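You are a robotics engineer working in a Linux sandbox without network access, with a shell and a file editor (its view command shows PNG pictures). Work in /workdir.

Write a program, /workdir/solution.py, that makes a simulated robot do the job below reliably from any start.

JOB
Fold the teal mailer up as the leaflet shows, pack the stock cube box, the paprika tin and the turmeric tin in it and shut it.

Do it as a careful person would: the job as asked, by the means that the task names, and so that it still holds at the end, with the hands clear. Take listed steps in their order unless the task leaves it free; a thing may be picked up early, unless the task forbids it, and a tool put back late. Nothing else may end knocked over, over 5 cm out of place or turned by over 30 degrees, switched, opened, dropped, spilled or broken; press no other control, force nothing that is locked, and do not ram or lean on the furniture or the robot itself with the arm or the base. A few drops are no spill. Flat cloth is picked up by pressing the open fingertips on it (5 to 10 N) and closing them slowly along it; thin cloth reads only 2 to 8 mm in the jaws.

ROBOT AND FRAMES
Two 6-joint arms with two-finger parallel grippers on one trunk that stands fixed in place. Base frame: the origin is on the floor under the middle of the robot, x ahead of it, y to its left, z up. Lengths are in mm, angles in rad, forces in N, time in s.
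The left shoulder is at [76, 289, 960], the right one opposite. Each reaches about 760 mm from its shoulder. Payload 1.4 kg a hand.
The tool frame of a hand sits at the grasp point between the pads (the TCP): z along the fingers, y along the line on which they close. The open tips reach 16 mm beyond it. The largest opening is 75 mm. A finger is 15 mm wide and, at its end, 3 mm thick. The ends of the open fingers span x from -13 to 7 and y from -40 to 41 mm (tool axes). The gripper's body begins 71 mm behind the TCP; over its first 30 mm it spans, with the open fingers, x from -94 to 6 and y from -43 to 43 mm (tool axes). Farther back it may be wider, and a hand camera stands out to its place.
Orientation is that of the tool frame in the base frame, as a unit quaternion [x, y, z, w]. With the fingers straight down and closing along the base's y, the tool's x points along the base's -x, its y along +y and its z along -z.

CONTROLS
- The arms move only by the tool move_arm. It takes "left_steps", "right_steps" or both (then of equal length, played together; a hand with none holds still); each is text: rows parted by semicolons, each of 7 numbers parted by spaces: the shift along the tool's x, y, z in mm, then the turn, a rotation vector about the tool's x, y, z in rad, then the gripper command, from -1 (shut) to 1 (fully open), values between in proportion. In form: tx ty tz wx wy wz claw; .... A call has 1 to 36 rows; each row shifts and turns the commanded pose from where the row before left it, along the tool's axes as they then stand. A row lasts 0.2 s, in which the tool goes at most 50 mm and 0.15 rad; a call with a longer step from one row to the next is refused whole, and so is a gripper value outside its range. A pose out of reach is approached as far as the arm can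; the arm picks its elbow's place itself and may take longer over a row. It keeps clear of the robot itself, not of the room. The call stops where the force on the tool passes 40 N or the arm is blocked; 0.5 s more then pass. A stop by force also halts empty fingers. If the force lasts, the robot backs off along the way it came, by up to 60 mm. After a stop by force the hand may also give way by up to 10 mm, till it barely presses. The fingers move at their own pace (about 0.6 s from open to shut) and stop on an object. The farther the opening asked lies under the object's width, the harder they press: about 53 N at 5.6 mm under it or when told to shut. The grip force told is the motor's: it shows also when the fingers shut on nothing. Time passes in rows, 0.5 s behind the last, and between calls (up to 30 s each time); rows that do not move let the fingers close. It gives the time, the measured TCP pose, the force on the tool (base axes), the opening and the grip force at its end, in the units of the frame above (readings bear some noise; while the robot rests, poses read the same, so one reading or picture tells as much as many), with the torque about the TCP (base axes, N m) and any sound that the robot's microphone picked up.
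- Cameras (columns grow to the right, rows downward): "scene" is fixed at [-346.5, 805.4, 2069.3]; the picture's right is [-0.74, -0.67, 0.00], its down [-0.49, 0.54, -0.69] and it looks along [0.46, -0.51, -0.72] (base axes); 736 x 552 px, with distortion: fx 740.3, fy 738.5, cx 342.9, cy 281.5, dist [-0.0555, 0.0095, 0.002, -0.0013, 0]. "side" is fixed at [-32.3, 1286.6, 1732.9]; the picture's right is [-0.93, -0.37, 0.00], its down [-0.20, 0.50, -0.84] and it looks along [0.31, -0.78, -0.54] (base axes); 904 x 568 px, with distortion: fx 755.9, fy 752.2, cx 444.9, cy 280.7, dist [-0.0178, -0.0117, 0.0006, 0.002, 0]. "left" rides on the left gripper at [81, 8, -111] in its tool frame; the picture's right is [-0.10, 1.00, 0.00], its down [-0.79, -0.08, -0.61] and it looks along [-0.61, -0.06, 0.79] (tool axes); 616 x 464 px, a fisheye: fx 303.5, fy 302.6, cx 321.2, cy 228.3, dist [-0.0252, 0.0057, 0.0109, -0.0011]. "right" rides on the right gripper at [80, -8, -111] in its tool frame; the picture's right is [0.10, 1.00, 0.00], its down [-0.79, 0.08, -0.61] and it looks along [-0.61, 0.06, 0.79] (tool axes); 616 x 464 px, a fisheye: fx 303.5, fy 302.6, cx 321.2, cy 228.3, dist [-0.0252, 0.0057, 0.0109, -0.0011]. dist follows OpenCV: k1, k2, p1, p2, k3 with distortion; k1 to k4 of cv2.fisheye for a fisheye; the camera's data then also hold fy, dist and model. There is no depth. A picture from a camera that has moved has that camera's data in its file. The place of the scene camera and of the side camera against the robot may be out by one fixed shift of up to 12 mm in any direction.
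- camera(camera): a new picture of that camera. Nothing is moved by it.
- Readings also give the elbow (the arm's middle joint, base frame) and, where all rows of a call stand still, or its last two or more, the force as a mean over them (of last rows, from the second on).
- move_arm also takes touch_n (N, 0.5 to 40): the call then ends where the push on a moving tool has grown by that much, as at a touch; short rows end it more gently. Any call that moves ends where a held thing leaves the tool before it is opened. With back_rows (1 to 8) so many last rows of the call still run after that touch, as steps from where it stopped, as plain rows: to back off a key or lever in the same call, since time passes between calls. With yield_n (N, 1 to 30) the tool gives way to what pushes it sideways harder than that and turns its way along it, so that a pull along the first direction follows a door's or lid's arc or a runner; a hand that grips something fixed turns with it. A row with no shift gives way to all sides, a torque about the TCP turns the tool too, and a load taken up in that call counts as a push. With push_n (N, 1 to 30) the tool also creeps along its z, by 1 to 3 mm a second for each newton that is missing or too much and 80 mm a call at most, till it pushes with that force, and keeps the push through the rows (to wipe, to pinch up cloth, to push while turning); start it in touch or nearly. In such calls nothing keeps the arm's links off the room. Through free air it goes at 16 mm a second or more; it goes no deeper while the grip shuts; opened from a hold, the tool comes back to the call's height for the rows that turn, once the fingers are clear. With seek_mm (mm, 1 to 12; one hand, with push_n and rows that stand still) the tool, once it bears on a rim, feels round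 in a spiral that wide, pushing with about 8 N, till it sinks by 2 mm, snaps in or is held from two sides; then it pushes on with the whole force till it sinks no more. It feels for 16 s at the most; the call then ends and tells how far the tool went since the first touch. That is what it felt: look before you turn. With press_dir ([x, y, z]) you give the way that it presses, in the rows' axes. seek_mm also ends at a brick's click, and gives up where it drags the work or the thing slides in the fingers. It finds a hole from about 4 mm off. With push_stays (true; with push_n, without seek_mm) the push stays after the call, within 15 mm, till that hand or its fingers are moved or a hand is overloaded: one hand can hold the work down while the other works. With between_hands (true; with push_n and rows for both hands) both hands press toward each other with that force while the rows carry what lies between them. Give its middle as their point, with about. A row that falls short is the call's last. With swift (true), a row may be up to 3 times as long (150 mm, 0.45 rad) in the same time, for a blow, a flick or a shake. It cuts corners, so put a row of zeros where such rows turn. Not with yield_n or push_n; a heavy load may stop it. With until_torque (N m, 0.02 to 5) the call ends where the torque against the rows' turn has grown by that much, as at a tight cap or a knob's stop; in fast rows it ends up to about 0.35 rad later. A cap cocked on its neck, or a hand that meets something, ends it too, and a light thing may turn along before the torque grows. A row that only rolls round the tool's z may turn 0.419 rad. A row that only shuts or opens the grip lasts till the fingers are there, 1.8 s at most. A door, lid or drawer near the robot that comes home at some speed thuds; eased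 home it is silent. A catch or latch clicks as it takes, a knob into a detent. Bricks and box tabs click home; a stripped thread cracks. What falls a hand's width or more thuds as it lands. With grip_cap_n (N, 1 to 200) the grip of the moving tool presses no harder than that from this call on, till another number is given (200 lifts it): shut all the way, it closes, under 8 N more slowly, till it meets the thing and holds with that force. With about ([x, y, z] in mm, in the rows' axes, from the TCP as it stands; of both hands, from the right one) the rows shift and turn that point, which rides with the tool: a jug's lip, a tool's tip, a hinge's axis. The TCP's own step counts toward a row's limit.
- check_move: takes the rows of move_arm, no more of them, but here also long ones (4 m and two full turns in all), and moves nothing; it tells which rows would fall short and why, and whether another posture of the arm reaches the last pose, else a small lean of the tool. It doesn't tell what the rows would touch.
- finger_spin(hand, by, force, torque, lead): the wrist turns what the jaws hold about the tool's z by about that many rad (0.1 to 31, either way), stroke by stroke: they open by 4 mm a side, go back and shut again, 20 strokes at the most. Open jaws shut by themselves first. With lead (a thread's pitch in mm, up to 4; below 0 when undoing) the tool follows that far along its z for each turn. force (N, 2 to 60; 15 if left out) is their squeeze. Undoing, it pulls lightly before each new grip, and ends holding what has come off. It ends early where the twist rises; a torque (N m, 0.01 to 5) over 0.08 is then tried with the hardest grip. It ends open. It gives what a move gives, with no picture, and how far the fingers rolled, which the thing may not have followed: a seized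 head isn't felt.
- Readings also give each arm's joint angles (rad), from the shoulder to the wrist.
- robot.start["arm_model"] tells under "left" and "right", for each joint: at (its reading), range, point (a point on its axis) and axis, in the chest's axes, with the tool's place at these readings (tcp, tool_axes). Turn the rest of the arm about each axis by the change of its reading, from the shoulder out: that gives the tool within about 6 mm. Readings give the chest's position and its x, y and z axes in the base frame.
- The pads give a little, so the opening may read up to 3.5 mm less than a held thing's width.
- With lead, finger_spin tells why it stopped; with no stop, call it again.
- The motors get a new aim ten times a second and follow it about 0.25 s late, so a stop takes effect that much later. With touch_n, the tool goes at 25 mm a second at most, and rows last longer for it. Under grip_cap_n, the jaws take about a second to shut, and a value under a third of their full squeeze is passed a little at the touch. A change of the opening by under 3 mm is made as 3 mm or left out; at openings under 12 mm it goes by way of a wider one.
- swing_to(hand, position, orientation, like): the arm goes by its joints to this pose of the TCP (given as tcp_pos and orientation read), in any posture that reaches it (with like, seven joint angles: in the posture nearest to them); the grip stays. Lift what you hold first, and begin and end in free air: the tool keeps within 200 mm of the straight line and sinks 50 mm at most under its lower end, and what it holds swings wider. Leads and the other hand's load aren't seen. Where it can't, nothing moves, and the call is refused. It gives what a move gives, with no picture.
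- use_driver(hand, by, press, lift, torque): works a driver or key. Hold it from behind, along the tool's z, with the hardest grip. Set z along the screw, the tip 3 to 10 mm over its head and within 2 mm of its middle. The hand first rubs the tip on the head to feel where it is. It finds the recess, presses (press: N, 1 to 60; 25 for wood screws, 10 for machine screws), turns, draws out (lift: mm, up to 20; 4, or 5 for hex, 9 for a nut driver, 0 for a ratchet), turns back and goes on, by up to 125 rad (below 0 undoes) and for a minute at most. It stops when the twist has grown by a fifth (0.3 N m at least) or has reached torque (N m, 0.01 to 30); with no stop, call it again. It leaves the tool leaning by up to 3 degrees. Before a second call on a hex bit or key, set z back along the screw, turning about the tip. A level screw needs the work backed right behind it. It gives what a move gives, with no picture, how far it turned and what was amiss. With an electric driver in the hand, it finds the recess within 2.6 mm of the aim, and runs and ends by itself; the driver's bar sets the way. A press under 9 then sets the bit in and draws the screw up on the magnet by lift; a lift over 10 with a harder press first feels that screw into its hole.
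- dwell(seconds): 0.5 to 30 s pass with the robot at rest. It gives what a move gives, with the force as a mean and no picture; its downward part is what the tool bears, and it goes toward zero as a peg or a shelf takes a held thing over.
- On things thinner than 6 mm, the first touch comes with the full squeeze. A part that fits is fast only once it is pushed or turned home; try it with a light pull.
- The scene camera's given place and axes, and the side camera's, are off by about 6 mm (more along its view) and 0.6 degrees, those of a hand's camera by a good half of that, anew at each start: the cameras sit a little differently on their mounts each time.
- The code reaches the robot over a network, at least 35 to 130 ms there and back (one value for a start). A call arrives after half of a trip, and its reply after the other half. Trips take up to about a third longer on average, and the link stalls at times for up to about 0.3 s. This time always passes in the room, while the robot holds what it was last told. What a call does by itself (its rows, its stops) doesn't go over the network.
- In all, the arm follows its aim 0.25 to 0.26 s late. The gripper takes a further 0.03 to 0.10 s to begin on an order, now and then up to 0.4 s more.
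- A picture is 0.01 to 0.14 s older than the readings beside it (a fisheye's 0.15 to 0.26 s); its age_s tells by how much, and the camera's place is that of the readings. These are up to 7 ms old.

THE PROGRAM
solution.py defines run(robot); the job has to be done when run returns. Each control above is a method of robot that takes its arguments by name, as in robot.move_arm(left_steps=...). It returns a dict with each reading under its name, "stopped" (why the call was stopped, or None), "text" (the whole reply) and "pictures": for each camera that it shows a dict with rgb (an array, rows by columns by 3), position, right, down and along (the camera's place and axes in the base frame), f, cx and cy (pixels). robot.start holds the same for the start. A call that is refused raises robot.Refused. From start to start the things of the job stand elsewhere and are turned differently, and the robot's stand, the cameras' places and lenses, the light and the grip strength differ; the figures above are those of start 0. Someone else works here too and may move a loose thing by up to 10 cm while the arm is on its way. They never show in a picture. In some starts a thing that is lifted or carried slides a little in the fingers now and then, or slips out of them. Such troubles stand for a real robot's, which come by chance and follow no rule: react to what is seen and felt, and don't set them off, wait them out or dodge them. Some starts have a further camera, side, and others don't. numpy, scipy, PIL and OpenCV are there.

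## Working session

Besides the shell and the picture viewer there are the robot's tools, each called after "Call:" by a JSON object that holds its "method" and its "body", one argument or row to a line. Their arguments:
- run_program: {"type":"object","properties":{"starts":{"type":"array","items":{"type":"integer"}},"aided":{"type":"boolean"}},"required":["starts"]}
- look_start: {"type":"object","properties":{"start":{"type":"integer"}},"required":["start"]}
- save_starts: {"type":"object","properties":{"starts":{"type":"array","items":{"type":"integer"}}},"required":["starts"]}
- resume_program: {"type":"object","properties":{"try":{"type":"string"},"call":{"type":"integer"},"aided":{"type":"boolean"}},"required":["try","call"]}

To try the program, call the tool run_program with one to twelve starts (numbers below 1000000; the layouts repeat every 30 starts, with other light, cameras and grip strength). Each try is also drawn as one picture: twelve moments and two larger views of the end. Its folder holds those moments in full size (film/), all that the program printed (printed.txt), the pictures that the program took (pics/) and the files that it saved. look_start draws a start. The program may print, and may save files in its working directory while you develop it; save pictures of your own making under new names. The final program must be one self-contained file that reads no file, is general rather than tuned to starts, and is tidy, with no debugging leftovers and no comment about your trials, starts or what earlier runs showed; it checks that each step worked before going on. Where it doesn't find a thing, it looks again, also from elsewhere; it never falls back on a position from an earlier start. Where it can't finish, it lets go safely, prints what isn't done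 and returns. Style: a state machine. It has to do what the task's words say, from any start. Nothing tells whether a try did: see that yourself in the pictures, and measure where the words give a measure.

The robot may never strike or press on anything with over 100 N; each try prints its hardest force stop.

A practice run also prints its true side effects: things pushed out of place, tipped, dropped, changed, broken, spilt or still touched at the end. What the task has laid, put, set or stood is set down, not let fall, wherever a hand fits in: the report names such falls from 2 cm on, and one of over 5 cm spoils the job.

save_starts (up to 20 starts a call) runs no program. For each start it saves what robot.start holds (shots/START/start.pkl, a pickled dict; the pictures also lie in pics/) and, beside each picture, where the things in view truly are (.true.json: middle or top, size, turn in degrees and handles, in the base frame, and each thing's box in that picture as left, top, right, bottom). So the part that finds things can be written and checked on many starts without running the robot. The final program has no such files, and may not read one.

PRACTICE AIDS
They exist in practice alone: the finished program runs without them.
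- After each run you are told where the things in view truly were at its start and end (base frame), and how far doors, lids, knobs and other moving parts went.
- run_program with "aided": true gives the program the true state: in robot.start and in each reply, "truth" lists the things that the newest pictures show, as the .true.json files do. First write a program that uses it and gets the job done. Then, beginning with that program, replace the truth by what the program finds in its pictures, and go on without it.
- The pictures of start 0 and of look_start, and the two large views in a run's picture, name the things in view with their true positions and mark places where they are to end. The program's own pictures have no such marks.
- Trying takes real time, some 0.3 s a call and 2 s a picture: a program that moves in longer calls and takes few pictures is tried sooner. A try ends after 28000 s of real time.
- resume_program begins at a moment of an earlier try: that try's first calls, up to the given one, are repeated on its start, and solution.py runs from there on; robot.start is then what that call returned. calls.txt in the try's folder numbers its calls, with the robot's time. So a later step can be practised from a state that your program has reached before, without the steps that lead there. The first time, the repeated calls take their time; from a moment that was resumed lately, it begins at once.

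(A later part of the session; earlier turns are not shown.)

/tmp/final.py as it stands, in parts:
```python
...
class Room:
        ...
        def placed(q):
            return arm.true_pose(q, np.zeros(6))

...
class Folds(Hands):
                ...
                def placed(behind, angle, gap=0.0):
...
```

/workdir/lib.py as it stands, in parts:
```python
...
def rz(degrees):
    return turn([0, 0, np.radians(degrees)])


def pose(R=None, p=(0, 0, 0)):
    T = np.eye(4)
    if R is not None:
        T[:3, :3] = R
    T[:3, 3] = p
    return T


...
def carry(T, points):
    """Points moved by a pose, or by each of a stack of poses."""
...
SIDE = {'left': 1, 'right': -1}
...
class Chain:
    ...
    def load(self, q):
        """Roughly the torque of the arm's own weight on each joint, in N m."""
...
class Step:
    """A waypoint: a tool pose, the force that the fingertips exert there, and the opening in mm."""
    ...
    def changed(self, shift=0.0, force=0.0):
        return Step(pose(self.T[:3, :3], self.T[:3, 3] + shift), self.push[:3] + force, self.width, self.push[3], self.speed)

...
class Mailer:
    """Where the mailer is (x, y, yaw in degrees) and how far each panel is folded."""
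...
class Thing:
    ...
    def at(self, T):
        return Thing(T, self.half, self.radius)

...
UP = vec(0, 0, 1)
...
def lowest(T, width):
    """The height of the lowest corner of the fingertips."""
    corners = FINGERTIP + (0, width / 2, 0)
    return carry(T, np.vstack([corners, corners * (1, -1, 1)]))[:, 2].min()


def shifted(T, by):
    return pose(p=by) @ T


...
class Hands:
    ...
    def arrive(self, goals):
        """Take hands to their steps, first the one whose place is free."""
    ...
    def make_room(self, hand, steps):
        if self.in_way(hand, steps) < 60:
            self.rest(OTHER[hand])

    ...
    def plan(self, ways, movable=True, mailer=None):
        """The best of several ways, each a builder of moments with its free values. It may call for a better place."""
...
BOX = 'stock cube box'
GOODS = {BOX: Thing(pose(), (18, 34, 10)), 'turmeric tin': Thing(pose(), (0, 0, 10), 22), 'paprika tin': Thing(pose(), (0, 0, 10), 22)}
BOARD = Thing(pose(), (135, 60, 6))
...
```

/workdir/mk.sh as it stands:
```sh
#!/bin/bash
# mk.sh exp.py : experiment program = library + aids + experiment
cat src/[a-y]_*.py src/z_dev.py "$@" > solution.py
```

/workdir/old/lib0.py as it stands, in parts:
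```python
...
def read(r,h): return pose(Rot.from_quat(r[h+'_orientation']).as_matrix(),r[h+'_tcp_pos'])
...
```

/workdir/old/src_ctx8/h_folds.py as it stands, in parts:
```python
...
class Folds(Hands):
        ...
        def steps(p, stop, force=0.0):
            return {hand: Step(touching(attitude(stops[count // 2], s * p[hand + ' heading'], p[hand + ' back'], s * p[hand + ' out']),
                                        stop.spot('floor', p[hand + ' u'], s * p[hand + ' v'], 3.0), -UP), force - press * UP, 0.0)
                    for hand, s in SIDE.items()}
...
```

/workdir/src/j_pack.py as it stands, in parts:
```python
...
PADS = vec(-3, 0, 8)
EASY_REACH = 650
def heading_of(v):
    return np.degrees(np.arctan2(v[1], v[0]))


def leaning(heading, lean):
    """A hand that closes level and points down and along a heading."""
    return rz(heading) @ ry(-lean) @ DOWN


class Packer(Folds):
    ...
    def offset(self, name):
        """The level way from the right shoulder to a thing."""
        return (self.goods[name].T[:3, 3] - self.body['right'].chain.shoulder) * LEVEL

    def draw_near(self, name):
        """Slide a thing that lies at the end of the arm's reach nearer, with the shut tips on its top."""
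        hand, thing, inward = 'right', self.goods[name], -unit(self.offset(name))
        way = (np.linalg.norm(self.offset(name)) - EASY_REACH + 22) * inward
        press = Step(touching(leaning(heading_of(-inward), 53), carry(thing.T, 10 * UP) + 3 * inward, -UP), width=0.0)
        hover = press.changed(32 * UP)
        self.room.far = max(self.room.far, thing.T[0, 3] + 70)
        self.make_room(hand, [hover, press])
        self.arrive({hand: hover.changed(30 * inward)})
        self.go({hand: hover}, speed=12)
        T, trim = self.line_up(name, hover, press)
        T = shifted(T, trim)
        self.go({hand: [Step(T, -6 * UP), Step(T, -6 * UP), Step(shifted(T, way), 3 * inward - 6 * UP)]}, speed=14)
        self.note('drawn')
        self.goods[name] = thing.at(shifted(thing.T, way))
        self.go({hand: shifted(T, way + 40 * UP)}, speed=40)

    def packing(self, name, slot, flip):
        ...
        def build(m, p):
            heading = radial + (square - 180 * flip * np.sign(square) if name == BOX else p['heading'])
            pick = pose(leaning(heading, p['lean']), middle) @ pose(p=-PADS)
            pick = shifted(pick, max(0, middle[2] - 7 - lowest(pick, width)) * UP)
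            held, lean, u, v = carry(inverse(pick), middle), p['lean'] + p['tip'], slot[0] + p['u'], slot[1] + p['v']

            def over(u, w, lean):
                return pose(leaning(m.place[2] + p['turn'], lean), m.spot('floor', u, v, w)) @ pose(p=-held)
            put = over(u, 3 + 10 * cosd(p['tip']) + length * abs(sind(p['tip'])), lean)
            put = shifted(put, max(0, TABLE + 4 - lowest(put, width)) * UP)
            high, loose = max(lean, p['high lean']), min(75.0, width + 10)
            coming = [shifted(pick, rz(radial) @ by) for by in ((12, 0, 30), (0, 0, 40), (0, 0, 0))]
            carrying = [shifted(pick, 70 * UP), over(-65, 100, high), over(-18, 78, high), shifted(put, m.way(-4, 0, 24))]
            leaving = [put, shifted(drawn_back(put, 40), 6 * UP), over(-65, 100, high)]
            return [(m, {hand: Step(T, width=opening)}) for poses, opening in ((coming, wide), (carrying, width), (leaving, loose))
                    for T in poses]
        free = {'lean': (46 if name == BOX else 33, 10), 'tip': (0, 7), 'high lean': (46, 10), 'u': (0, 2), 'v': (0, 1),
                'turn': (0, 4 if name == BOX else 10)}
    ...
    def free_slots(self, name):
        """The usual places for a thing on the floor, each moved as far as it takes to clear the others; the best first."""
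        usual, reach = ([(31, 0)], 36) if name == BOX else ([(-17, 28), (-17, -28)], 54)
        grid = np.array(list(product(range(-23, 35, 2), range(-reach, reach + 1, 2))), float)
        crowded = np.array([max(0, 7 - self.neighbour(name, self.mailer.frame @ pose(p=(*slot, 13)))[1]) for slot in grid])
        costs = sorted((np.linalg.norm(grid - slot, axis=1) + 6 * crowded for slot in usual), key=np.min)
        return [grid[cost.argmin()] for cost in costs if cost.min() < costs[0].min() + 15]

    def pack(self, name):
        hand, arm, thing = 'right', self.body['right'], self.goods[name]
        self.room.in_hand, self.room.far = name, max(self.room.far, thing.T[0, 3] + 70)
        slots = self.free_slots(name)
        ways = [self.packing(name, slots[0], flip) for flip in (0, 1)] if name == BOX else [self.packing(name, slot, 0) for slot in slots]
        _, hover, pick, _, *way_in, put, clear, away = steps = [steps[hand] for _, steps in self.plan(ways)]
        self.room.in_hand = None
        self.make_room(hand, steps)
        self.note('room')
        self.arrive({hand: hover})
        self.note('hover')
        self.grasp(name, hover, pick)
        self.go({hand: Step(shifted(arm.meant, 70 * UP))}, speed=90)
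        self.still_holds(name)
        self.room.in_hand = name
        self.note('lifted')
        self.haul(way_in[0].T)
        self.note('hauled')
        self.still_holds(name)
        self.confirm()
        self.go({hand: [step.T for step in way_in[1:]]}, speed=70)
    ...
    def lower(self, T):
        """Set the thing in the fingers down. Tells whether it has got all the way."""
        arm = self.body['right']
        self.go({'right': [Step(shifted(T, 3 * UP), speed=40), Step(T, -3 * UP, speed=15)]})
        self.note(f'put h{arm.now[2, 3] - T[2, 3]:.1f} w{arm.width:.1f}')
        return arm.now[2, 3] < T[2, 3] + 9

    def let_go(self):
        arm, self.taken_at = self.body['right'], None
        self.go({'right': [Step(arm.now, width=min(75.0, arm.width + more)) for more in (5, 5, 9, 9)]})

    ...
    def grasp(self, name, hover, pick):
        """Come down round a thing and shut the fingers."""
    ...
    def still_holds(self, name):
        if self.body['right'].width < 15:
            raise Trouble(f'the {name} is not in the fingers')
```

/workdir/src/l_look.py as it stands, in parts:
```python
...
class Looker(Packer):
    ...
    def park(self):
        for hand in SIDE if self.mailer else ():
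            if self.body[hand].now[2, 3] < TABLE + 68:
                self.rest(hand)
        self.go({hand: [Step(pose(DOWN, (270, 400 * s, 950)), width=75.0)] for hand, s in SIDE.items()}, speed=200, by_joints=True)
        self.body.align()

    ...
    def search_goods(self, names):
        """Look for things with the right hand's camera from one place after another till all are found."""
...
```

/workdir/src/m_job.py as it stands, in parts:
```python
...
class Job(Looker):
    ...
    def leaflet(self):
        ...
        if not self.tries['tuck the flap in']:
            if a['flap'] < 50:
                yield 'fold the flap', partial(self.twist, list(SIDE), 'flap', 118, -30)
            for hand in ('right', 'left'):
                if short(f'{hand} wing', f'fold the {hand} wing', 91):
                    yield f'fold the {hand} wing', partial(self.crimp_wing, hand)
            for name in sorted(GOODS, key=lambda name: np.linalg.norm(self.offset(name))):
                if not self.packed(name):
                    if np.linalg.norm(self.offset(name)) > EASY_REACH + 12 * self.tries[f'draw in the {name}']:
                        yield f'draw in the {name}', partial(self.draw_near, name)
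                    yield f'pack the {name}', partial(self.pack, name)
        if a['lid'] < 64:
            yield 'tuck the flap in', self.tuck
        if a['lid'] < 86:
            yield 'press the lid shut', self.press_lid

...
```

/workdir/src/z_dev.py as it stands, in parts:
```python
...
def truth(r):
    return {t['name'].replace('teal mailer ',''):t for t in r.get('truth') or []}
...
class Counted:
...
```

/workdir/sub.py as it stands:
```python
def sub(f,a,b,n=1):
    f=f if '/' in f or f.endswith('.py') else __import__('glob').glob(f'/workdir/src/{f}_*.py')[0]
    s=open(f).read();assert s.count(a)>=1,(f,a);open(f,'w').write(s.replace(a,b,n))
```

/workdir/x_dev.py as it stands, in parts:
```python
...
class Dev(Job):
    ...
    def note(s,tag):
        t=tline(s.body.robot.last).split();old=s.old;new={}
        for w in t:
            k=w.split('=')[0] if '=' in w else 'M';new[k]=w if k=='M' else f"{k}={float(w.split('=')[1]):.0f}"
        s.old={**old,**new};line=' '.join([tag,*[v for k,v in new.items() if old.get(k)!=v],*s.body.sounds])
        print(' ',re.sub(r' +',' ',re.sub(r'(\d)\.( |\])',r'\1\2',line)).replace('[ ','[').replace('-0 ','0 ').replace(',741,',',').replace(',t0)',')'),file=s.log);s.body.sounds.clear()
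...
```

```bash
cd /workdir; grep -n "def plan" -A48 src/g_hands.py src/*.py | cut -d- -f3- | head -80; grep -n "def make_room" -A16 src/*.py | cut -d- -f3-;  grep -n "def arrive" -A25 src/*.py | cut -d- -f3-
```

```text
src/g_hands.py:210:    def plan(self, ways, movable=True, mailer=None):
        """The best of several ways, each a builder of moments with its free values. It may call for a better place."""
        m, placing = mailer or self.mailer, dict(zip(('x', 'y', 'yaw'), zip(HOME, HOME_SPREAD)))

        def solved(way, first, tries=1):
            build, free = way

            def made(p):
                return build(m.moved([p[key] for key in placing]) if 'x' in p else m, p)
            values, slack = ({**free, **placing}, 0) if 'x' in first else (free, 12 * movable)
            cost, margin, p = self.room.best(made, values, first, tries, slack)
            return cost, margin, p, made(p), way

        def search(firsts):
            found = []
            for first, way in product(firsts, ways):
                found.append(solved(way, first))
                if found[-1][0] < EASY:
                    return found[-1]
            return min((solved(way, p, 3) for _, _, p, _, way in sorted(found, key=itemgetter(0))[:2]), key=itemgetter(0))
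        cost, margin, p, moments, _ = search([{}])
        self.moments = list(moments)  #dev
        self.note(f'plan {cost:.1f} m{margin:.1f} ' + ' '.join(f'{v:.0f}' for v in p.values()))
        cost += unease(m.place)
        if movable and self.may_move and cost > UNEASY:
            there = search([dict(zip(placing, self.roomy_place(m, yaw))) for yaw in (0, -22, 22)])
            self.note(f'plan there {there[0]:.1f} m{there[1]:.1f} ' + ' '.join(f'{v:.0f}' for v in there[2].values()))
            if 1.2 * there[0] + WORTH_MOVING < cost:
                raise Misplaced(vec(*(there[2][key] for key in placing)))
        if margin < TIGHTEST:
            raise Cramped('there is no room for the hands')
        return moments

    def roomy_place(self, m, yaw):
        """The handiest place at which the mailer would lie well with some yaw."""
        places = [vec(x, y, yaw) for x in range(340, 540, 20) for y in range(60, 280, 20)]
        return min(places, key=lambda place: unease(place) + max(0, 10 - self.room.berth(m.moved(place))))

    def confirm(self):
        """Make sure that the mailer still lies where the hands have come for it."""
        raise NotImplementedError

    def take(self, hand, T):
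        self.go({hand: [Step(T), *[Step(T, width=w) for w in (40, 25, 12, 0, 0, 0)]]}, speed=70)
        self.holds_card(hand)

    def holds_card(self, hand):
        self.note(f'took w{self.body[hand].width:.1f}')
        if not 1.0 < self.body[hand].width < 6:

src/g_hands.py:286:    def plan_move(self, ways):
        """A move of the mailer on which it nowhere lies much worse than it does now."""
        moments = self.plan(ways, False)
        margins = self.room.margins(moments)
        if margins[:, :-1].min() < -3 or margins[:, -1].min() < min(0, margins[0, -1]) - 7:
            raise Cramped('the mailer cannot be moved there')
        return moments

    def fold(self, script, finish, grip=GRIP):
        """One hand holds the mailer; the other goes in, bears on the card, dwells and comes out."""
        hand, other, down = script.hand, OTHER[script.hand], script.hold
        inward, bearing, outward = script.inward, script.bearing, script.outward
        self.arrive({other: down[0], hand: inward[0][1]})
        self.confirm()
        self.go({other: down[1:]})
        table = self.enter(hand, [step for _, step in inward[1:]], grip)
        slid, reached = self.bear(hand, [step.changed(table) for _, step in inward[-1:] + bearing], down[2], script.brace, script.snag)
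        down = [step.changed(slid) for step in down]
        if reached < len(bearing) - 1.5:
            outward = [(m, Step(step.T, width=step.width)) for m, step in (inward[:1] + bearing)[int(reached)::-1]]
        elif callable(finish):
            slid = finish(hand, down[2]) - bearing[-1][1].tip()
        else:
            self.body.dwell(finish)
        self.note('held')
        self.go({hand: [step.changed(slid) for _, step in outward], other: down[2]}, speed=70)
        self.go({other: down[1::-1]})
        self.mailer = Mailer(outward[-1][0].place + slid * LEVEL, outward[-1][0].angles)

    def fold_alone(self, script, seconds):
src/g_hands.py:168:    def make_room(self, hand, steps):
        if self.in_way(hand, steps) < 60:
            self.rest(OTHER[hand])

    def clearance(self, hand):
        """How far a hand is from the mailer and the table, up to 25 mm."""
        arm = self.body[hand]
        return gap_to_points(arm.now, arm.width, np.vstack([self.mailer.cloud, arm.now[:3, 3] * LEVEL + TABLE * UP]), 0.0)

    def attempt(self, hand, paths, **options):
        """Take a hand along the first of some paths that the robot lets it go."""
        for path in paths:
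            with suppress(Trouble):
                return self.go({hand: path}, **options)

    def part(self):
        """Take the arms away from each other: a free hand steps aside, one at the card tips about its fingertips."""
src/g_hands.py:154:    def arrive(self, goals):
        """Take hands to their steps, first the one whose place is free."""
        order = sorted(goals, key=lambda hand: -min(self.in_way(hand, [goals[hand]]), 40))
        if self.in_way(order[0], [goals[order[0]]]) < 14:
            self.rest(OTHER[order[0]])
        for hand in order:
            try:
                self.travel(hand, goals[hand].T, goals[hand].width)
            except Blocked:
                self.rest(OTHER[hand])
                self.travel(hand, goals[hand].T, goals[hand].width)
                if hand != order[0]:
                    self.travel(order[0], goals[order[0]].T, goals[order[0]].width)

    def make_room(self, hand, steps):
        if self.in_way(hand, steps) < 60:
            self.rest(OTHER[hand])

    def clearance(self, hand):
        """How far a hand is from the mailer and the table, up to 25 mm."""
        arm = self.body[hand]
        return gap_to_points(arm.now, arm.width, np.vstack([self.mailer.cloud, arm.now[:3, 3] * LEVEL + TABLE * UP]), 0.0)

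    def attempt(self, hand, paths, **options):
        """Take a hand along the first of some paths that the robot lets it go."""
        for path in paths:
```

```bash
cd /workdir; grep -n "BOARD" src/*.py | head; grep -n "in_hand" src/*.py | grep -v j_pack; grep -n "def best" -A34 src/*.py | cut -d- -f3-; grep -n "def margins" -A40 src/*.py | cut -d- -f3-; grep -n "^EASY\|TIGHTEST" src/*.py | head -3
```

```text
src/i_goods.py:7:BOARD = Thing(pose(), (135, 60, 6))
src/l_look.py:108:            self.room.board = BOARD.at(pose(self.goods[BOX].T[:3, :3], self.goods['paprika tin'].T[:3, 3] - 16 * UP))
src/f_room.py:126:        self.board, self.goods, self.in_hand = None, {}, None
src/f_room.py:130:        return [thing for name, thing in (('board', self.board), *self.goods.items()) if thing and name != self.in_hand]
src/l_look.py:165:        m, self.room.in_hand = self.mailer, None
src/f_room.py:183:    def best(self, build, free, first=None, tries=4, slack=0.0, enough=5.0):
        """Choose free values, given as (usual, spread), so that the moments built from them keep clear.
        The mailer's berth is allowed some slack. Gives a cost, the hands' least margin and the values."""
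        (usual, spread), rng = np.array(list(free.values()), float).T, np.random.default_rng(0)

        def tried(x):
            margins = self.margins(list(build(dict(zip(free, usual + spread * x)))))
            margins[:, -1] += slack
            tight = np.maximum(0, 14 - margins.ravel()) / 7
            misfit = np.r_[strangeness(x), tight * (0.25 + 0.5 * tight) * (4 / (3 + len(margins))) ** 0.5]
            return misfit @ misfit, margins[:, :-1].min(), x, misfit

        def descend(x):
            now, damping, stalls = tried(x), 0.3, 0
            while now[0] > 0.3 and stalls < 2:
                before, _, x, misfit = now
                steps = rng.choice((-0.08, 0.08), len(x))
                slopes = np.array([tried(x + dx)[3] - misfit for dx in np.diag(steps)]) / steps[:, None]
                for _ in range(4):
                    trial = tried(x - capped(np.linalg.solve(slopes @ slopes.T + damping * np.eye(len(x)), slopes @ misfit), 1.5))
                    if trial[0] < before:
                        now, damping = trial, damping / 2.5
                        break
                    damping = min(5 * damping, 100)
                stalls += now[0] > 0.96 * before
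            return now
        found = descend(([(first or {}).get(key, value[0]) for key, value in free.items()] - usual) / spread)
        for _ in range(tries - 1):
            if found[0] > enough:
                found = min(found, descend(0.6 * found[2] + 0.7 * rng.normal(size=len(free))), key=lambda end: end[0])
        return found[0], found[1], dict(zip(free, usual + spread * found[2]))

    def route(self, hand, goal, width, mailer, load=0.0):
        """Poses by which a hand, with a load of some radius, gets to a goal by its joints: trees grow from both ends till they meet."""
        arm, other, rng = self.body[hand], self.standing(OTHER[hand]), np.random.default_rng(0)
src/f_room.py:164:    def margins(self, moments):
        """A row of margins for each moment, which is a mailer and the steps that one hand or both are at."""
        out, both, arms = np.full((len(moments), 16), 25.0), [len(steps) == 2 for _, steps in moments], []
        for column, hand in zip((0, 7), SIDE):
            rows = [k for k, (_, steps) in enumerate(moments) if hand in steps]
            if rows:
                steps = [moments[k][1][hand] for k in rows]
                T, width = np.array([step.T for step in steps]), np.array([step.width for step in steps])
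                gaps, centres = self.gaps(hand, T, self.body[hand].joints_for(T, False), width, [moments[k][0] for k in rows], 20.0)
                orders, tips = self.ordered(hand, steps), carry(T, TIP)
                gaps[:, 1] = np.minimum(gaps[:, 1], gap_to_trunk(orders))
                pressing = np.array([step.push[2] < -max(4, np.hypot(*step.push[:2])) for step in steps])
                out[rows, column:column + 7] = np.c_[gaps, np.where(pressing, tips[:, 0] - self.edge - 4, 25)]
                arms.append(np.array([centres, orders])[:, np.take(both, rows)])
        if any(both):
            out[both, 14] = gap_between(*arms).min(0) - 8
        out[:, 15] = [self.berth(mailer) for mailer, _ in moments]
        return out

    def best(self, build, free, first=None, tries=4, slack=0.0, enough=5.0):
        """Choose free values, given as (usual, spread), so that the moments built from them keep clear.
        The mailer's berth is allowed some slack. Gives a cost, the hands' least margin and the values."""
        (usual, spread), rng = np.array(list(free.values()), float).T, np.random.default_rng(0)

        def tried(x):
            margins = self.margins(list(build(dict(zip(free, usual + spread * x)))))
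            margins[:, -1] += slack
            tight = np.maximum(0, 14 - margins.ravel()) / 7
            misfit = np.r_[strangeness(x), tight * (0.25 + 0.5 * tight) * (4 / (3 + len(margins))) ** 0.5]
            return misfit @ misfit, margins[:, :-1].min(), x, misfit

        def descend(x):
            now, damping, stalls = tried(x), 0.3, 0
            while now[0] > 0.3 and stalls < 2:
                before, _, x, misfit = now
                steps = rng.choice((-0.08, 0.08), len(x))
                slopes = np.array([tried(x + dx)[3] - misfit for dx in np.diag(steps)]) / steps[:, None]
                for _ in range(4):
                    trial = tried(x - capped(np.linalg.solve(slopes @ slopes.T + damping * np.eye(len(x)), slopes @ misfit), 1.5))
                    if trial[0] < before:
                        now, damping = trial, damping / 2.5

src/f_room.py:224:        def margins(q):
            T, found = arm.stand(arm.errors) @ arm.chain.forward(q + arm.errors[:6] - np.mean(sag, 0))[0], []
            for opening in {round(width / 4) * 4, round(arm.width / 4) * 4}:
                gaps, centres = self.gaps(hand, T, q, np.full(len(q), opening), [mailer] * len(q), 0.0)
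                if load:
                    gaps[:, 4] = np.minimum(gaps[:, 4], distances(T[:, :3, 3], mailer.cloud).min(1) - load)
                    gaps[:, 5] = np.min([gaps[:, 5]] + [thing.gap(T[:, :3, 3]) - load for thing in self.things], 0)
                found.append(np.c_[gaps, gap_between(centres[:, None], other) - 6])
            return np.min(found, 0)
        at_ends, wanted = margins(ends) - 2, CLEARANCE

        def reach(a, b):
            count = 1 + int(np.abs(b - a).max() / 0.05)
            for first in range(0, count, 12):
                q = a + (b - a) * np.arange(first + 1, min(first + 12, count) + 1)[:, None] / count
                eased = [least + REGAINED * np.maximum(0, np.abs(q - end).max(1)[:, None] - EXCUSED) for end, least in zip(ends, at_ends)]
                blocked = (margins(q) < np.minimum(wanted, np.minimum(*eased))).any(1)
                if blocked.any():
                    return (first + blocked.argmax()) / count
            return 1.0
        trees, path = ([[ends[0]]], [[ends[1]]]), list(ends) if reach(*ends) == 1 else None
        for attempt in range(0 if path else 900):
            k, wanted = attempt % 2, CLEARANCE * 0.6 ** (attempt // 200)
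            branch = trees[k][int(len(trees[k]) * rng.random() ** 0.6)]
            T = placed(branch[-1])
            R = between(T[:3, :3], placed(ends[1 - k])[:3, :3], rng.uniform(-0.5, 0.6))
            q = arm.joints_for(pose(R, T[:3, 3] + rng.normal(size=3) * 70 + (0, 40 * SIDE[hand], 40)))
            if len(branch) == 1 and attempt % 6 < 4:
                q = arm.joints_for(pose(T[:3, :3], T[:3, 3] + rng.normal(size=3) * 15 + rng.random(2) @ [-90 * T[:3, 2], (0, 0, 90)]))
            q = branch[-1] + reach(branch[-1], q) * (q - branch[-1])
            if np.abs(q - branch[-1]).max() > 0.08:
                trees[k].append(branch + [q])
                near = min(trees[1 - k], key=lambda way: np.linalg.norm(way[-1] - q))
                if reach(q, near[-1]) == 1:
                    path = (branch + [q] + near[::-1])[::1 - 2 * k]
                    break
        if path is None:
            raise Blocked(f'no clear way for the {hand} hand')
        vias, i = [], 0
        while i < len(path) - 1:
            i = next(n for n in range(len(path) - 1, i, -1) if n == i + 1 or reach(path[i], path[n]) == 1)
src/g_hands.py:10:EASY, UNEASY, WORTH_MOVING, TIGHTEST = 5.0, 7.0, 3.5, -7.0
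src/g_hands.py:239:        if margin < TIGHTEST:
src/j_pack.py:6:EASY_REACH = 650
```

```bash
cd /workdir; cp -r src bak/src_110; cat > /tmp/ed.py <<'E'
exec(open('/workdir/sub.py').read())
s=open('src/j_pack.py').read()
a=s.index("    def draw_near"); b=s.index("            held, lean, u, v")
new='''    def approach(self, name, heading, lean):
        """The steps down round a thing, across its width: one that proves some reach to spare, one above it and one at it."""
        thing, radial = self.goods[name], rz(heading_of(self.offset(name)))
        pick = pose(leaning(heading, lean), thing.T[:3, 3]) @ pose(p=-PADS)
        pick = shifted(pick, max(0, thing.T[2, 3] - 7 - lowest(pick, width_of(thing))) * UP)
        return [Step(shifted(pick, radial @ by), width=min(75.0, width_of(thing) + 24)) for by in ((12, 0, 30), (0, 0, 40), (0, 0, 0))]

    def bring_near(self, name):
        """Take a tin that lies at the end of the arm's reach with a flatter hand, and set it down in the middle of the board."""
        hand, thing = 'right', self.goods[name]
        way, radial = carry(self.room.board.T, 16 * UP) - thing.T[:3, 3], heading_of(self.offset(name))

        def build(m, p):
            coming = self.approach(name, radial + p['heading'], p['lean'])
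            return [(m, {hand: step}) for step in (*coming, coming[2].changed(way), coming[1].changed(way))]
        _, hover, pick, put, away = self.come_for(name, [(build, {'lean': (47, 8), 'heading': (0, 25)})], False)
        self.go({hand: [shifted(self.taken_at, 30 * UP), shifted(put.T, 30 * UP)]}, speed=30)
        self.still_holds(name)
        self.lower(put.T)
        self.goods[name] = thing.at(shifted(thing.T, way))
        self.let_go()
        self.note('brought')
        self.go({hand: away}, speed=50)

    def come_for(self, name, ways, movable=True):
        """Plan the best of some ways to carry a thing, and take it. Gives the steps."""
        self.room.in_hand, self.room.far = name, max(self.room.far, self.goods[name].T[0, 3] + 70)
        _, hover, pick, *_ = steps = [steps['right'] for _, steps in self.plan(ways, movable)]
        self.room.in_hand = None
        self.make_room('right', steps)
        self.arrive({'right': hover})
        self.note('hover')
        self.grasp(name, hover, pick)
        return steps

    def packing(self, name, slot, flip):
        """A thing is set down at a slot of the floor, leaning about as it did when it was taken."""
        thing, hand, radial = self.goods[name], 'right', heading_of(self.offset(name))
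        middle, width, length = thing.T[:3, 3], width_of(thing), thing.half[0] + thing.radius
        square = (heading_of(thing.T[:3, 0]) - radial + 90) % 180 - 90

        def build(m, p):
            coming = self.approach(name, radial + (square - 180 * flip * np.sign(square) if name == BOX else p['heading']), p['lean'])
            pick = coming[-1].T
'''
s=s[:a]+new+s[b:]
open('src/j_pack.py','w').write(s)
sub('j','''            coming = [shifted(pick, rz(radial) @ by) for by in ((12, 0, 30), (0, 0, 40), (0, 0, 0))]
''','')
sub('j','''            return [(m, {hand: Step(T, width=opening)}) for poses, opening in ((coming, wide), (carrying, width), (leaving, loose))
                    for T in poses]
''','''            going = [Step(T, width=opening) for poses, opening in ((carrying, width), (leaving, loose)) for T in poses]
            return [(m, {hand: step}) for step in coming + going]
''')
sub('j','''        hand, arm, thing = 'right', self.body['right'], self.goods[name]
        self.room.in_hand, self.room.far = name, max(self.room.far, thing.T[0, 3] + 70)
        slots = self.free_slots(name)
''','''        hand, arm, thing, slots = 'right', self.body['right'], self.goods[name], self.free_slots(name)
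''')
sub('j','''        _, hover, pick, _, *way_in, put, clear, away = steps = [steps[hand] for _, steps in self.plan(ways)]
        self.room.in_hand = None
        self.make_room(hand, steps)
        self.note('room')
        self.arrive({hand: hover})
        self.note('hover')
        self.grasp(name, hover, pick)
''','''        _, _, pick, _, *way_in, put, clear, away = self.come_for(name, ways)
''')
sub('j','''def leaning(''','''def width_of(thing):
    return 2 * (thing.half[1] + thing.radius)


def leaning(''')
sub('m','''                    if np.linalg.norm(self.offset(name)) > EASY_REACH + 12 * self.tries[f'draw in the {name}']:
                        yield f'draw in the {name}', partial(self.draw_near, name)
''','''                    if name != BOX and np.linalg.norm(self.offset(name)) > EASY_REACH + 8 * self.tries[f'fetch the {name}']:
                        yield f'fetch the {name}', partial(self.bring_near, name)
''')
E
python3 /tmp/ed.py; grep -n "def free_slots" -A8 src/j_pack.py | head -3; sed -n 160,185p src/l_look.py
cat > e2.py <<'E'
def run(robot):
    d=pickle.load(open('/workdir/runs/104_start219/ck_0715.pkl','rb'));d0=pickle.load(open(sorted(__import__('glob').glob('/workdir/runs/104_start219/ck_*.pkl'))[0],'rb'))
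    j=Dev(Counted(robot));j.record=False;j.may_move=False;j.confirm=lambda:None
    for h in SIDE: j.body[h].errors,j.body[h].mount=d['arms'][h]['errors'],d['arms'][h]['mount']
    j.room.edge,j.room.far=d['room'];j.goods.update({k:GOODS[k].at(T) for k,T in d0['goods'].items()});j.room.board=BOARD.at(d['board'])
    j.park();j.mailer=Mailer((463,147,6));j.room.berth=lambda m:25
    def where(n):
        j.room.in_hand=None;j.search_goods([n]);T=truth(j.body.robot.last);print(n,T.get(n,{}).get('centre'),T.get(n,{}).get('tilt'),j.goods[n].T[:3,3].round(),np.linalg.norm(j.offset(n)).round())
    j.room.far=900
    for n,f in ((BOX,j.pack),('paprika tin',j.pack),('turmeric tin',j.bring_near),('turmeric tin',j.pack)):
      for k in range(2):
        try:
            where(n);f(n);break
        except Exception:
            import traceback;print(traceback.format_exc()[-200:])
    j.log.close();print(''.join(l[:100].rstrip()+'\n' for l in open('log.txt') if len(l.split())>1 or 'brought' in l))
E
./mk.sh x_dev.py e2.py
```

```text
102:    def free_slots(self, name):
103-        """The usual places for a thing on the floor, each moved as far as it takes to clear the others; the best first."""
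104-        usual, reach = ([(31, 0)], 36) if name == BOX else ([(-17, 28), (-17, -28)], 54)
            raise Moved(f'the {name} is not under the hand')
        return T

    def inspect(self):
        """Look at the mailer with both hands from its front corners, and at the goods."""
        m, self.room.in_hand = self.mailer, None
        target = m.spot('floor', 25, 0, 25 + 55 * sind(m.angles['back']) * cosd(m.angles['lid']))

        def build(p):
            return [(m, {hand: lookout(hand, target, 0.5 * m.place[2] - s * p[hand], p['elevation'], p['distance'])
                         for hand, s in SIDE.items()})]
        free = {'left': (48, 10), 'right': (48, 10), 'elevation': (54, 4), 'distance': (400, 30)}
        self.arrive(build(self.room.best(build, free)[2])[0][1])
        self.body.align()
        views = [self.view(hand) for hand in SIDE] + self.trusted()
        self.perceive(views)
        return [name for name in GOODS if not self.track_good(name, views)]

    def judge(self, views):
        """The mailer as the pictures show it. It is looked for as it should be after the last step, and as it was before."""
        known = {name: self.mailer.angles[name] for hand in self.latched for name in NAMES if re.match(f'{hand} (top|inner|.*ear)', name)}
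        known.update({f'{hand} {part}': 0.0 for hand in self.unrolled for part in ('top', 'inner')})
        fit = recognised(views, [self.mailer.bent(known), self.mailer.bent({**self.last_seen.angles, **known})], known)
        self.note(f'judged {fit.share():.2f}')
        if fit.share() < 0.35:
            raise Trouble('the mailer is not to be made out')
```

Call:
{"method": "run_program", "body": {
  "starts": [219],
  "aided": true
}}

```text
start 219: the program ran to its end; ended at 119 s after 59 calls; force stops 0; side effects: none; picture: runs/111_start219/film.png
truly, at the start (base frame, mm): teal mailer middle [472.0, 160.0, 741.0], turned -84.0 degrees; stock cube box middle [548.0, -142.0, 762.0], turned 93.0 degrees; teal mailer inside top [476.0, 160.0, 743.0], turned -84.0 degrees; paprika tin middle [633.0, -138.0, 762.0], turned 93.0 degrees; turmeric tin middle [718.0, -133.0, 762.0], turned 93.0 degrees; teal mailer front wall middle [385.0, 151.0, 741.0], turned to 0.0 degrees (shut 90.0, open 0.0); teal mailer right inner wall middle [493.0, -31.0, 741.0], turned to 0.0 degrees (shut 90.0, open 0.0); teal mailer left front ear middle [374.0, 271.0, 741.0], turned to -0.0 degrees (shut 90.0, open 0.0); teal mailer right front ear middle [399.0, 30.0, 741.0], turned to -0.0 degrees (shut 90.0, open 0.0); teal mailer right wall top middle [489.0, 1.0, 741.0], turned to 0.0 degrees (shut 90.0, open 0.0); teal mailer right outer wall middle [486.0, 33.0, 741.0], turned to -0.0 degrees (shut 90.0, open 0.0); teal mailer left outer wall middle [459.0, 287.0, 741.0], turned to -0.0 degrees (shut 90.0, open 0.0); teal mailer left wall top middle [456.0, 319.0, 741.0], turned to 0.0 degrees (shut 90.0, open 0.0); goods board middle [633.0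, -138.0, 746.0], turned 93.0 degrees; teal mailer left inner wall middle [452.0, 351.0, 741.0], turned to 0.0 degrees (shut 90.0, open 0.0); teal mailer back wall middle [560.0, 169.0, 741.0], turned to -0.0 degrees (shut 90.0, open 0.0)
truly, at the end (base frame, mm): teal mailer middle [473.0, 161.0, 741.0], turned -84.0 degrees; stock cube box middle [496.0, 159.0, 753.0], turned 98.0 degrees; teal mailer inside top [477.0, 161.0, 743.0], turned -84.0 degrees; paprika tin middle [445.0, 122.0, 753.0], turned 90.0 degrees; turmeric tin middle [436.0, 177.0, 753.0], turned 90.0 degrees; teal mailer front wall middle [386.0, 152.0, 742.0], turned to 0.0 degrees (shut 90.0, open 0.0); teal mailer left front ear middle [375.0, 272.0, 742.0], turned to 0.0 degrees (shut 90.0, open 0.0); teal mailer left outer wall middle [460.0, 288.0, 742.0], turned to 0.0 degrees (shut 90.0, open 0.0); teal mailer right front ear middle [400.0, 32.0, 742.0], turned to 0.0 degrees (shut 90.0, open 0.0); teal mailer left wall top middle [457.0, 320.0, 742.0], turned to -0.0 degrees (shut 90.0, open 0.0); teal mailer right outer wall middle [487.0, 34.0, 742.0], turned to 0.0 degrees (shut 90.0, open 0.0); teal mailer back wall middle [561.0, 170.0, 741.0], turned to -0.0 degrees (shut 90.0, open 0.0); teal mailer left inner wall middle [454.0, 352.0, 742.0], turned to -0.0 degrees (shut 90.0, open 0.0); teal mailer left back ear middle [547.0, 290.0, 742.0], turned to 0.0 degrees (shut 90.0, open 0.0); teal mailer right wall top middle [490.0, 2.0, 742.0], turned to -0.0 degrees (shut 90.0, open 0.0); teal mailer right back ear middle [572.0, 49.0, 742.0], turned to 0.0 degrees (shut 90.0, open 0.0)
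truly, parts that move: teal mailer front wall turns from 90 (shut) to 0 (open) degrees: 0 at the start, 0 to 0 on the way, 0 at the end; teal mailer right inner wall turns from 90 (shut) to 0 (open) degrees: 0 at the start, 0 to 0 on the way, -0 at the end; teal mailer left front ear turns from 90 (shut) to 0 (open) degrees: -0 at the start, -0 to -0 on the way, 0 at the end; teal mailer right front ear turns from 90 (shut) to 0 (open) degrees: -0 at the start, -0 to -0 on the way, 0 at the end; teal mailer right wall top turns from 90 (shut) to 0 (open) degrees: 0 at the start, 0 to 0 on the way, -0 at the end; teal mailer right outer wall turns from 90 (shut) to 0 (open) degrees: -0 at the start, -0 to -0 on the way, 0 at the end; teal mailer left outer wall turns from 90 (shut) to 0 (open) degrees: -0 at the start, -0 to -0 on the way, 0 at the end; teal mailer left wall top turns from 90 (shut) to 0 (open) degrees: 0 at the start, 0 to 0 on the way, -0 at the end
stock cube box [548.0, -142.0, 762.0] 0 [ 539. -155.  762.] 501.0
paprika tin [633.0, -138.0, 762.0] 0 [ 632. -150.  752.] 592.0
turmeric tin [718.0, -133.0, 762.0] 0 [ 713. -151.  758.] 670.0
turmeric tin [623.0, -141.0, 762.0] 0 [ 615. -156.  762.] 573.0
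  plan 0.9 m2.6 45 -1 46 0 0 0 M(472,160,6)
  sighted 1.00 [4.6 1.3 -0.8]
  aim [3.9 -1.6 -4 ] q1.96
  sighted 1.00 [-0.2 0.6 0.1]
  aim [2.2 -0.4 0 ] q1.93
  down [1.7 -0.6 -0.2]
  shut w67.3
  put h-3.3 w67.3 M(473,160,6)
  let go M(473,161,6)
  plan 5.9 m-5.0 33 0 46 0 0 0 0
  sighted 0.94 [-3.6 -1.5 5.9]
  aim [1 0.5 7.1] q1.09
  sighted 0.94 [0.7 -0.7 0.5]
  aim [4.5 -0.6 3.7] q1.10
  down [-0.3 -0.3 -0.3]
  shut w43.0
  put h-3.9 w43.0
  let go M(473,160,6)
  plan 5.4 m-1.1 48 -0
  sighted 1.00 [4.5 1.6 0.2]
  aim [2.2 -0.3 -3.1] q0.87
  down [-0.5 -1.5 0.3]
  shut w42.7
  put h-3.7 w42.7
  brought
  plan 1.7 m2.8 37 3 45 0 0 -2 0
  sighted 1.00 [2.9 0.8 -4 ]
  aim [-0.1 0.8 -4.5] q1.37
  down [-0.5 -0.2 0.2]
  shut w42.8
  put h-4.2 w42.8
  let go M(473,161,6)
```

```bash
cd /workdir; python3 final.py; python3 - <<'E'
import json,glob,pickle,numpy as np
out=[]
for k in range(30):
    T={}
    for f in glob.glob(f'shots/{k}/pics/*.true.json')+glob.glob(f'shots/{k}/*.true.json'):
        d=json.load(open(f)); d=d if isinstance(d,list) else d.get('things',d)
        for t in d: T[t['name']]=t
    s=pickle.load(open(f'shots/{k}/start.pkl','rb'))
    sh=np.array(s['chest position'][:2])+np.array(s['chest axes']).T[:2,:2]@(76,-289)
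    ds={n[:3]:round(float(np.linalg.norm(np.array((T[n].get('centre') or T[n].get('middle'))[:2])-sh))) for n in ('stock cube box','paprika tin','turmeric tin') if n in T}
    out.append((max(ds.values()),k,max(ds,key=ds.get)))
print(sorted(out)[::-1])
E
python3 -m pyflakes solution.py 2>/dev/null | head; wc -l solution.py; grep -n "open(\|pickle\|truth" solution.py | head
```

```text
1861 141 x = least_squares(lambda x: np.concatenate([off(placed(x)) for off in offsets] + [x / give]), x, loss='cauchy'
once: ['numpy']
unused bring_near {'pick', 'hover'}
2607 lines
[(661, 9, 'tur'), (655, 15, 'sto'), (617, 1, 'tur'), (609, 16, 'sto'), (608, 11, 'sto'), (607, 23, 'sto'), (600, 27, 'sto'), (599, 4, 'sto'), (583, 17, 'sto'), (576, 3, 'sto'), (572, 13, 'sto'), (561, 21, 'tur'), (533, 20, 'sto'), (523, 2, 'tur'), (523, 0, 'sto'), (512, 14, 'sto'), (504, 28, 'sto'), (503, 25, 'sto'), (496, 6, 'sto'), (493, 5, 'tur'), (483, 12, 'sto'), (468, 29, 'tur'), (467, 7, 'sto'), (464, 26, 'tur'), (443, 24, 'sto'), (425, 10, 'sto'), (399, 19, 'tur'), (380, 18, 'sto'), (363, 8, 'sto'), (355, 22, 'tur')]
2607 solution.py
```

```bash
cd /workdir; sed -n 1861,1862p solution.py; cat > /tmp/ed.py <<'E'
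exec(open('/workdir/sub.py').read())
sub('j',"        _, hover, pick, put, away = self.come_for(","        *_, put, away = self.come_for(")
E
python3 /tmp/ed.py; grep -n "x = least_squares(lambda x: np.concatenate(\[off(placed" -B12 -A6 src/i_goods.py
```

```text
            x = least_squares(lambda x: np.concatenate([off(placed(x)) for off in offsets] + [x / give]), x, loss='cauchy', f_scale=mm / 3).x
        filled = [(sample(face, view.project(carry(placed(x), top))) > 0.25).mean() for view, face in zip(views, faces)]
51-        normals *= np.sign(((view.project(T[:3, 3]) - pixels) * normals).sum(1))[:, None]
52-        where, height, _, _ = find_steps(tint, pixels, normals, max(2.0, mm * scale))
53-        seen = pixels + (where[:, None] - 0.8 * (name == BOX)) * normals
54-        good = (height > 0.25) & (sample(cover, seen - 3 * normals, 1.0) < 0.5)
55-        return lambda T: np.where(good, ((view.project(carry(T, points)) - seen) * normals).sum(1), 9 * mm) / max(1.2, 1.5 * scale)
56-
57-    def refined(start):
58-        def placed(x, tilted=1):
59-            return pose(turn(np.radians(x[3:] * (tilted, tilted, name == BOX))) @ start[:3, :3], start[:3, 3] + x[:3])
60-        x = np.zeros(6)
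61-        for mm in (14, 7, 3, 2):
62-            offsets = [edges(*each, placed(x), mm) for each in zip(views, tints, covers, scales)]
63:            x = least_squares(lambda x: np.concatenate([off(placed(x)) for off in offsets] + [x / give]), x, loss='cauchy', f_scale=mm / 3).x
64-        filled = [(sample(face, view.project(carry(placed(x), top))) > 0.25).mean() for view, face in zip(views, faces)]
65-        return max(min((np.abs(off(placed(x))) < 1.2).mean(), fill) for off, fill in zip(offsets, filled)), placed(x, 0)
66-    return max(map(refined, starts), key=itemgetter(0))
```

```bash
cd /workdir; cat > /tmp/ed.py <<'E'
exec(open('/workdir/sub.py').read())
sub('i',"""            x = least_squares(lambda x: np.concatenate([off(placed(x)) for off in offsets] + [x / give]), x, loss='cauchy', f_scale=mm / 3).x
""","""            x = least_squares(lambda x: np.concatenate([off(placed(x)) for off in offsets] + [x / give]), x,
                              loss='cauchy', f_scale=mm / 3).x
""")
E
python3 /tmp/ed.py; python3 final.py; python3 -c "import solution" && cp solution.py bak/solution_112.py && cp -r src bak/src_112
```

```text
once: ['numpy']
2608 lines
```

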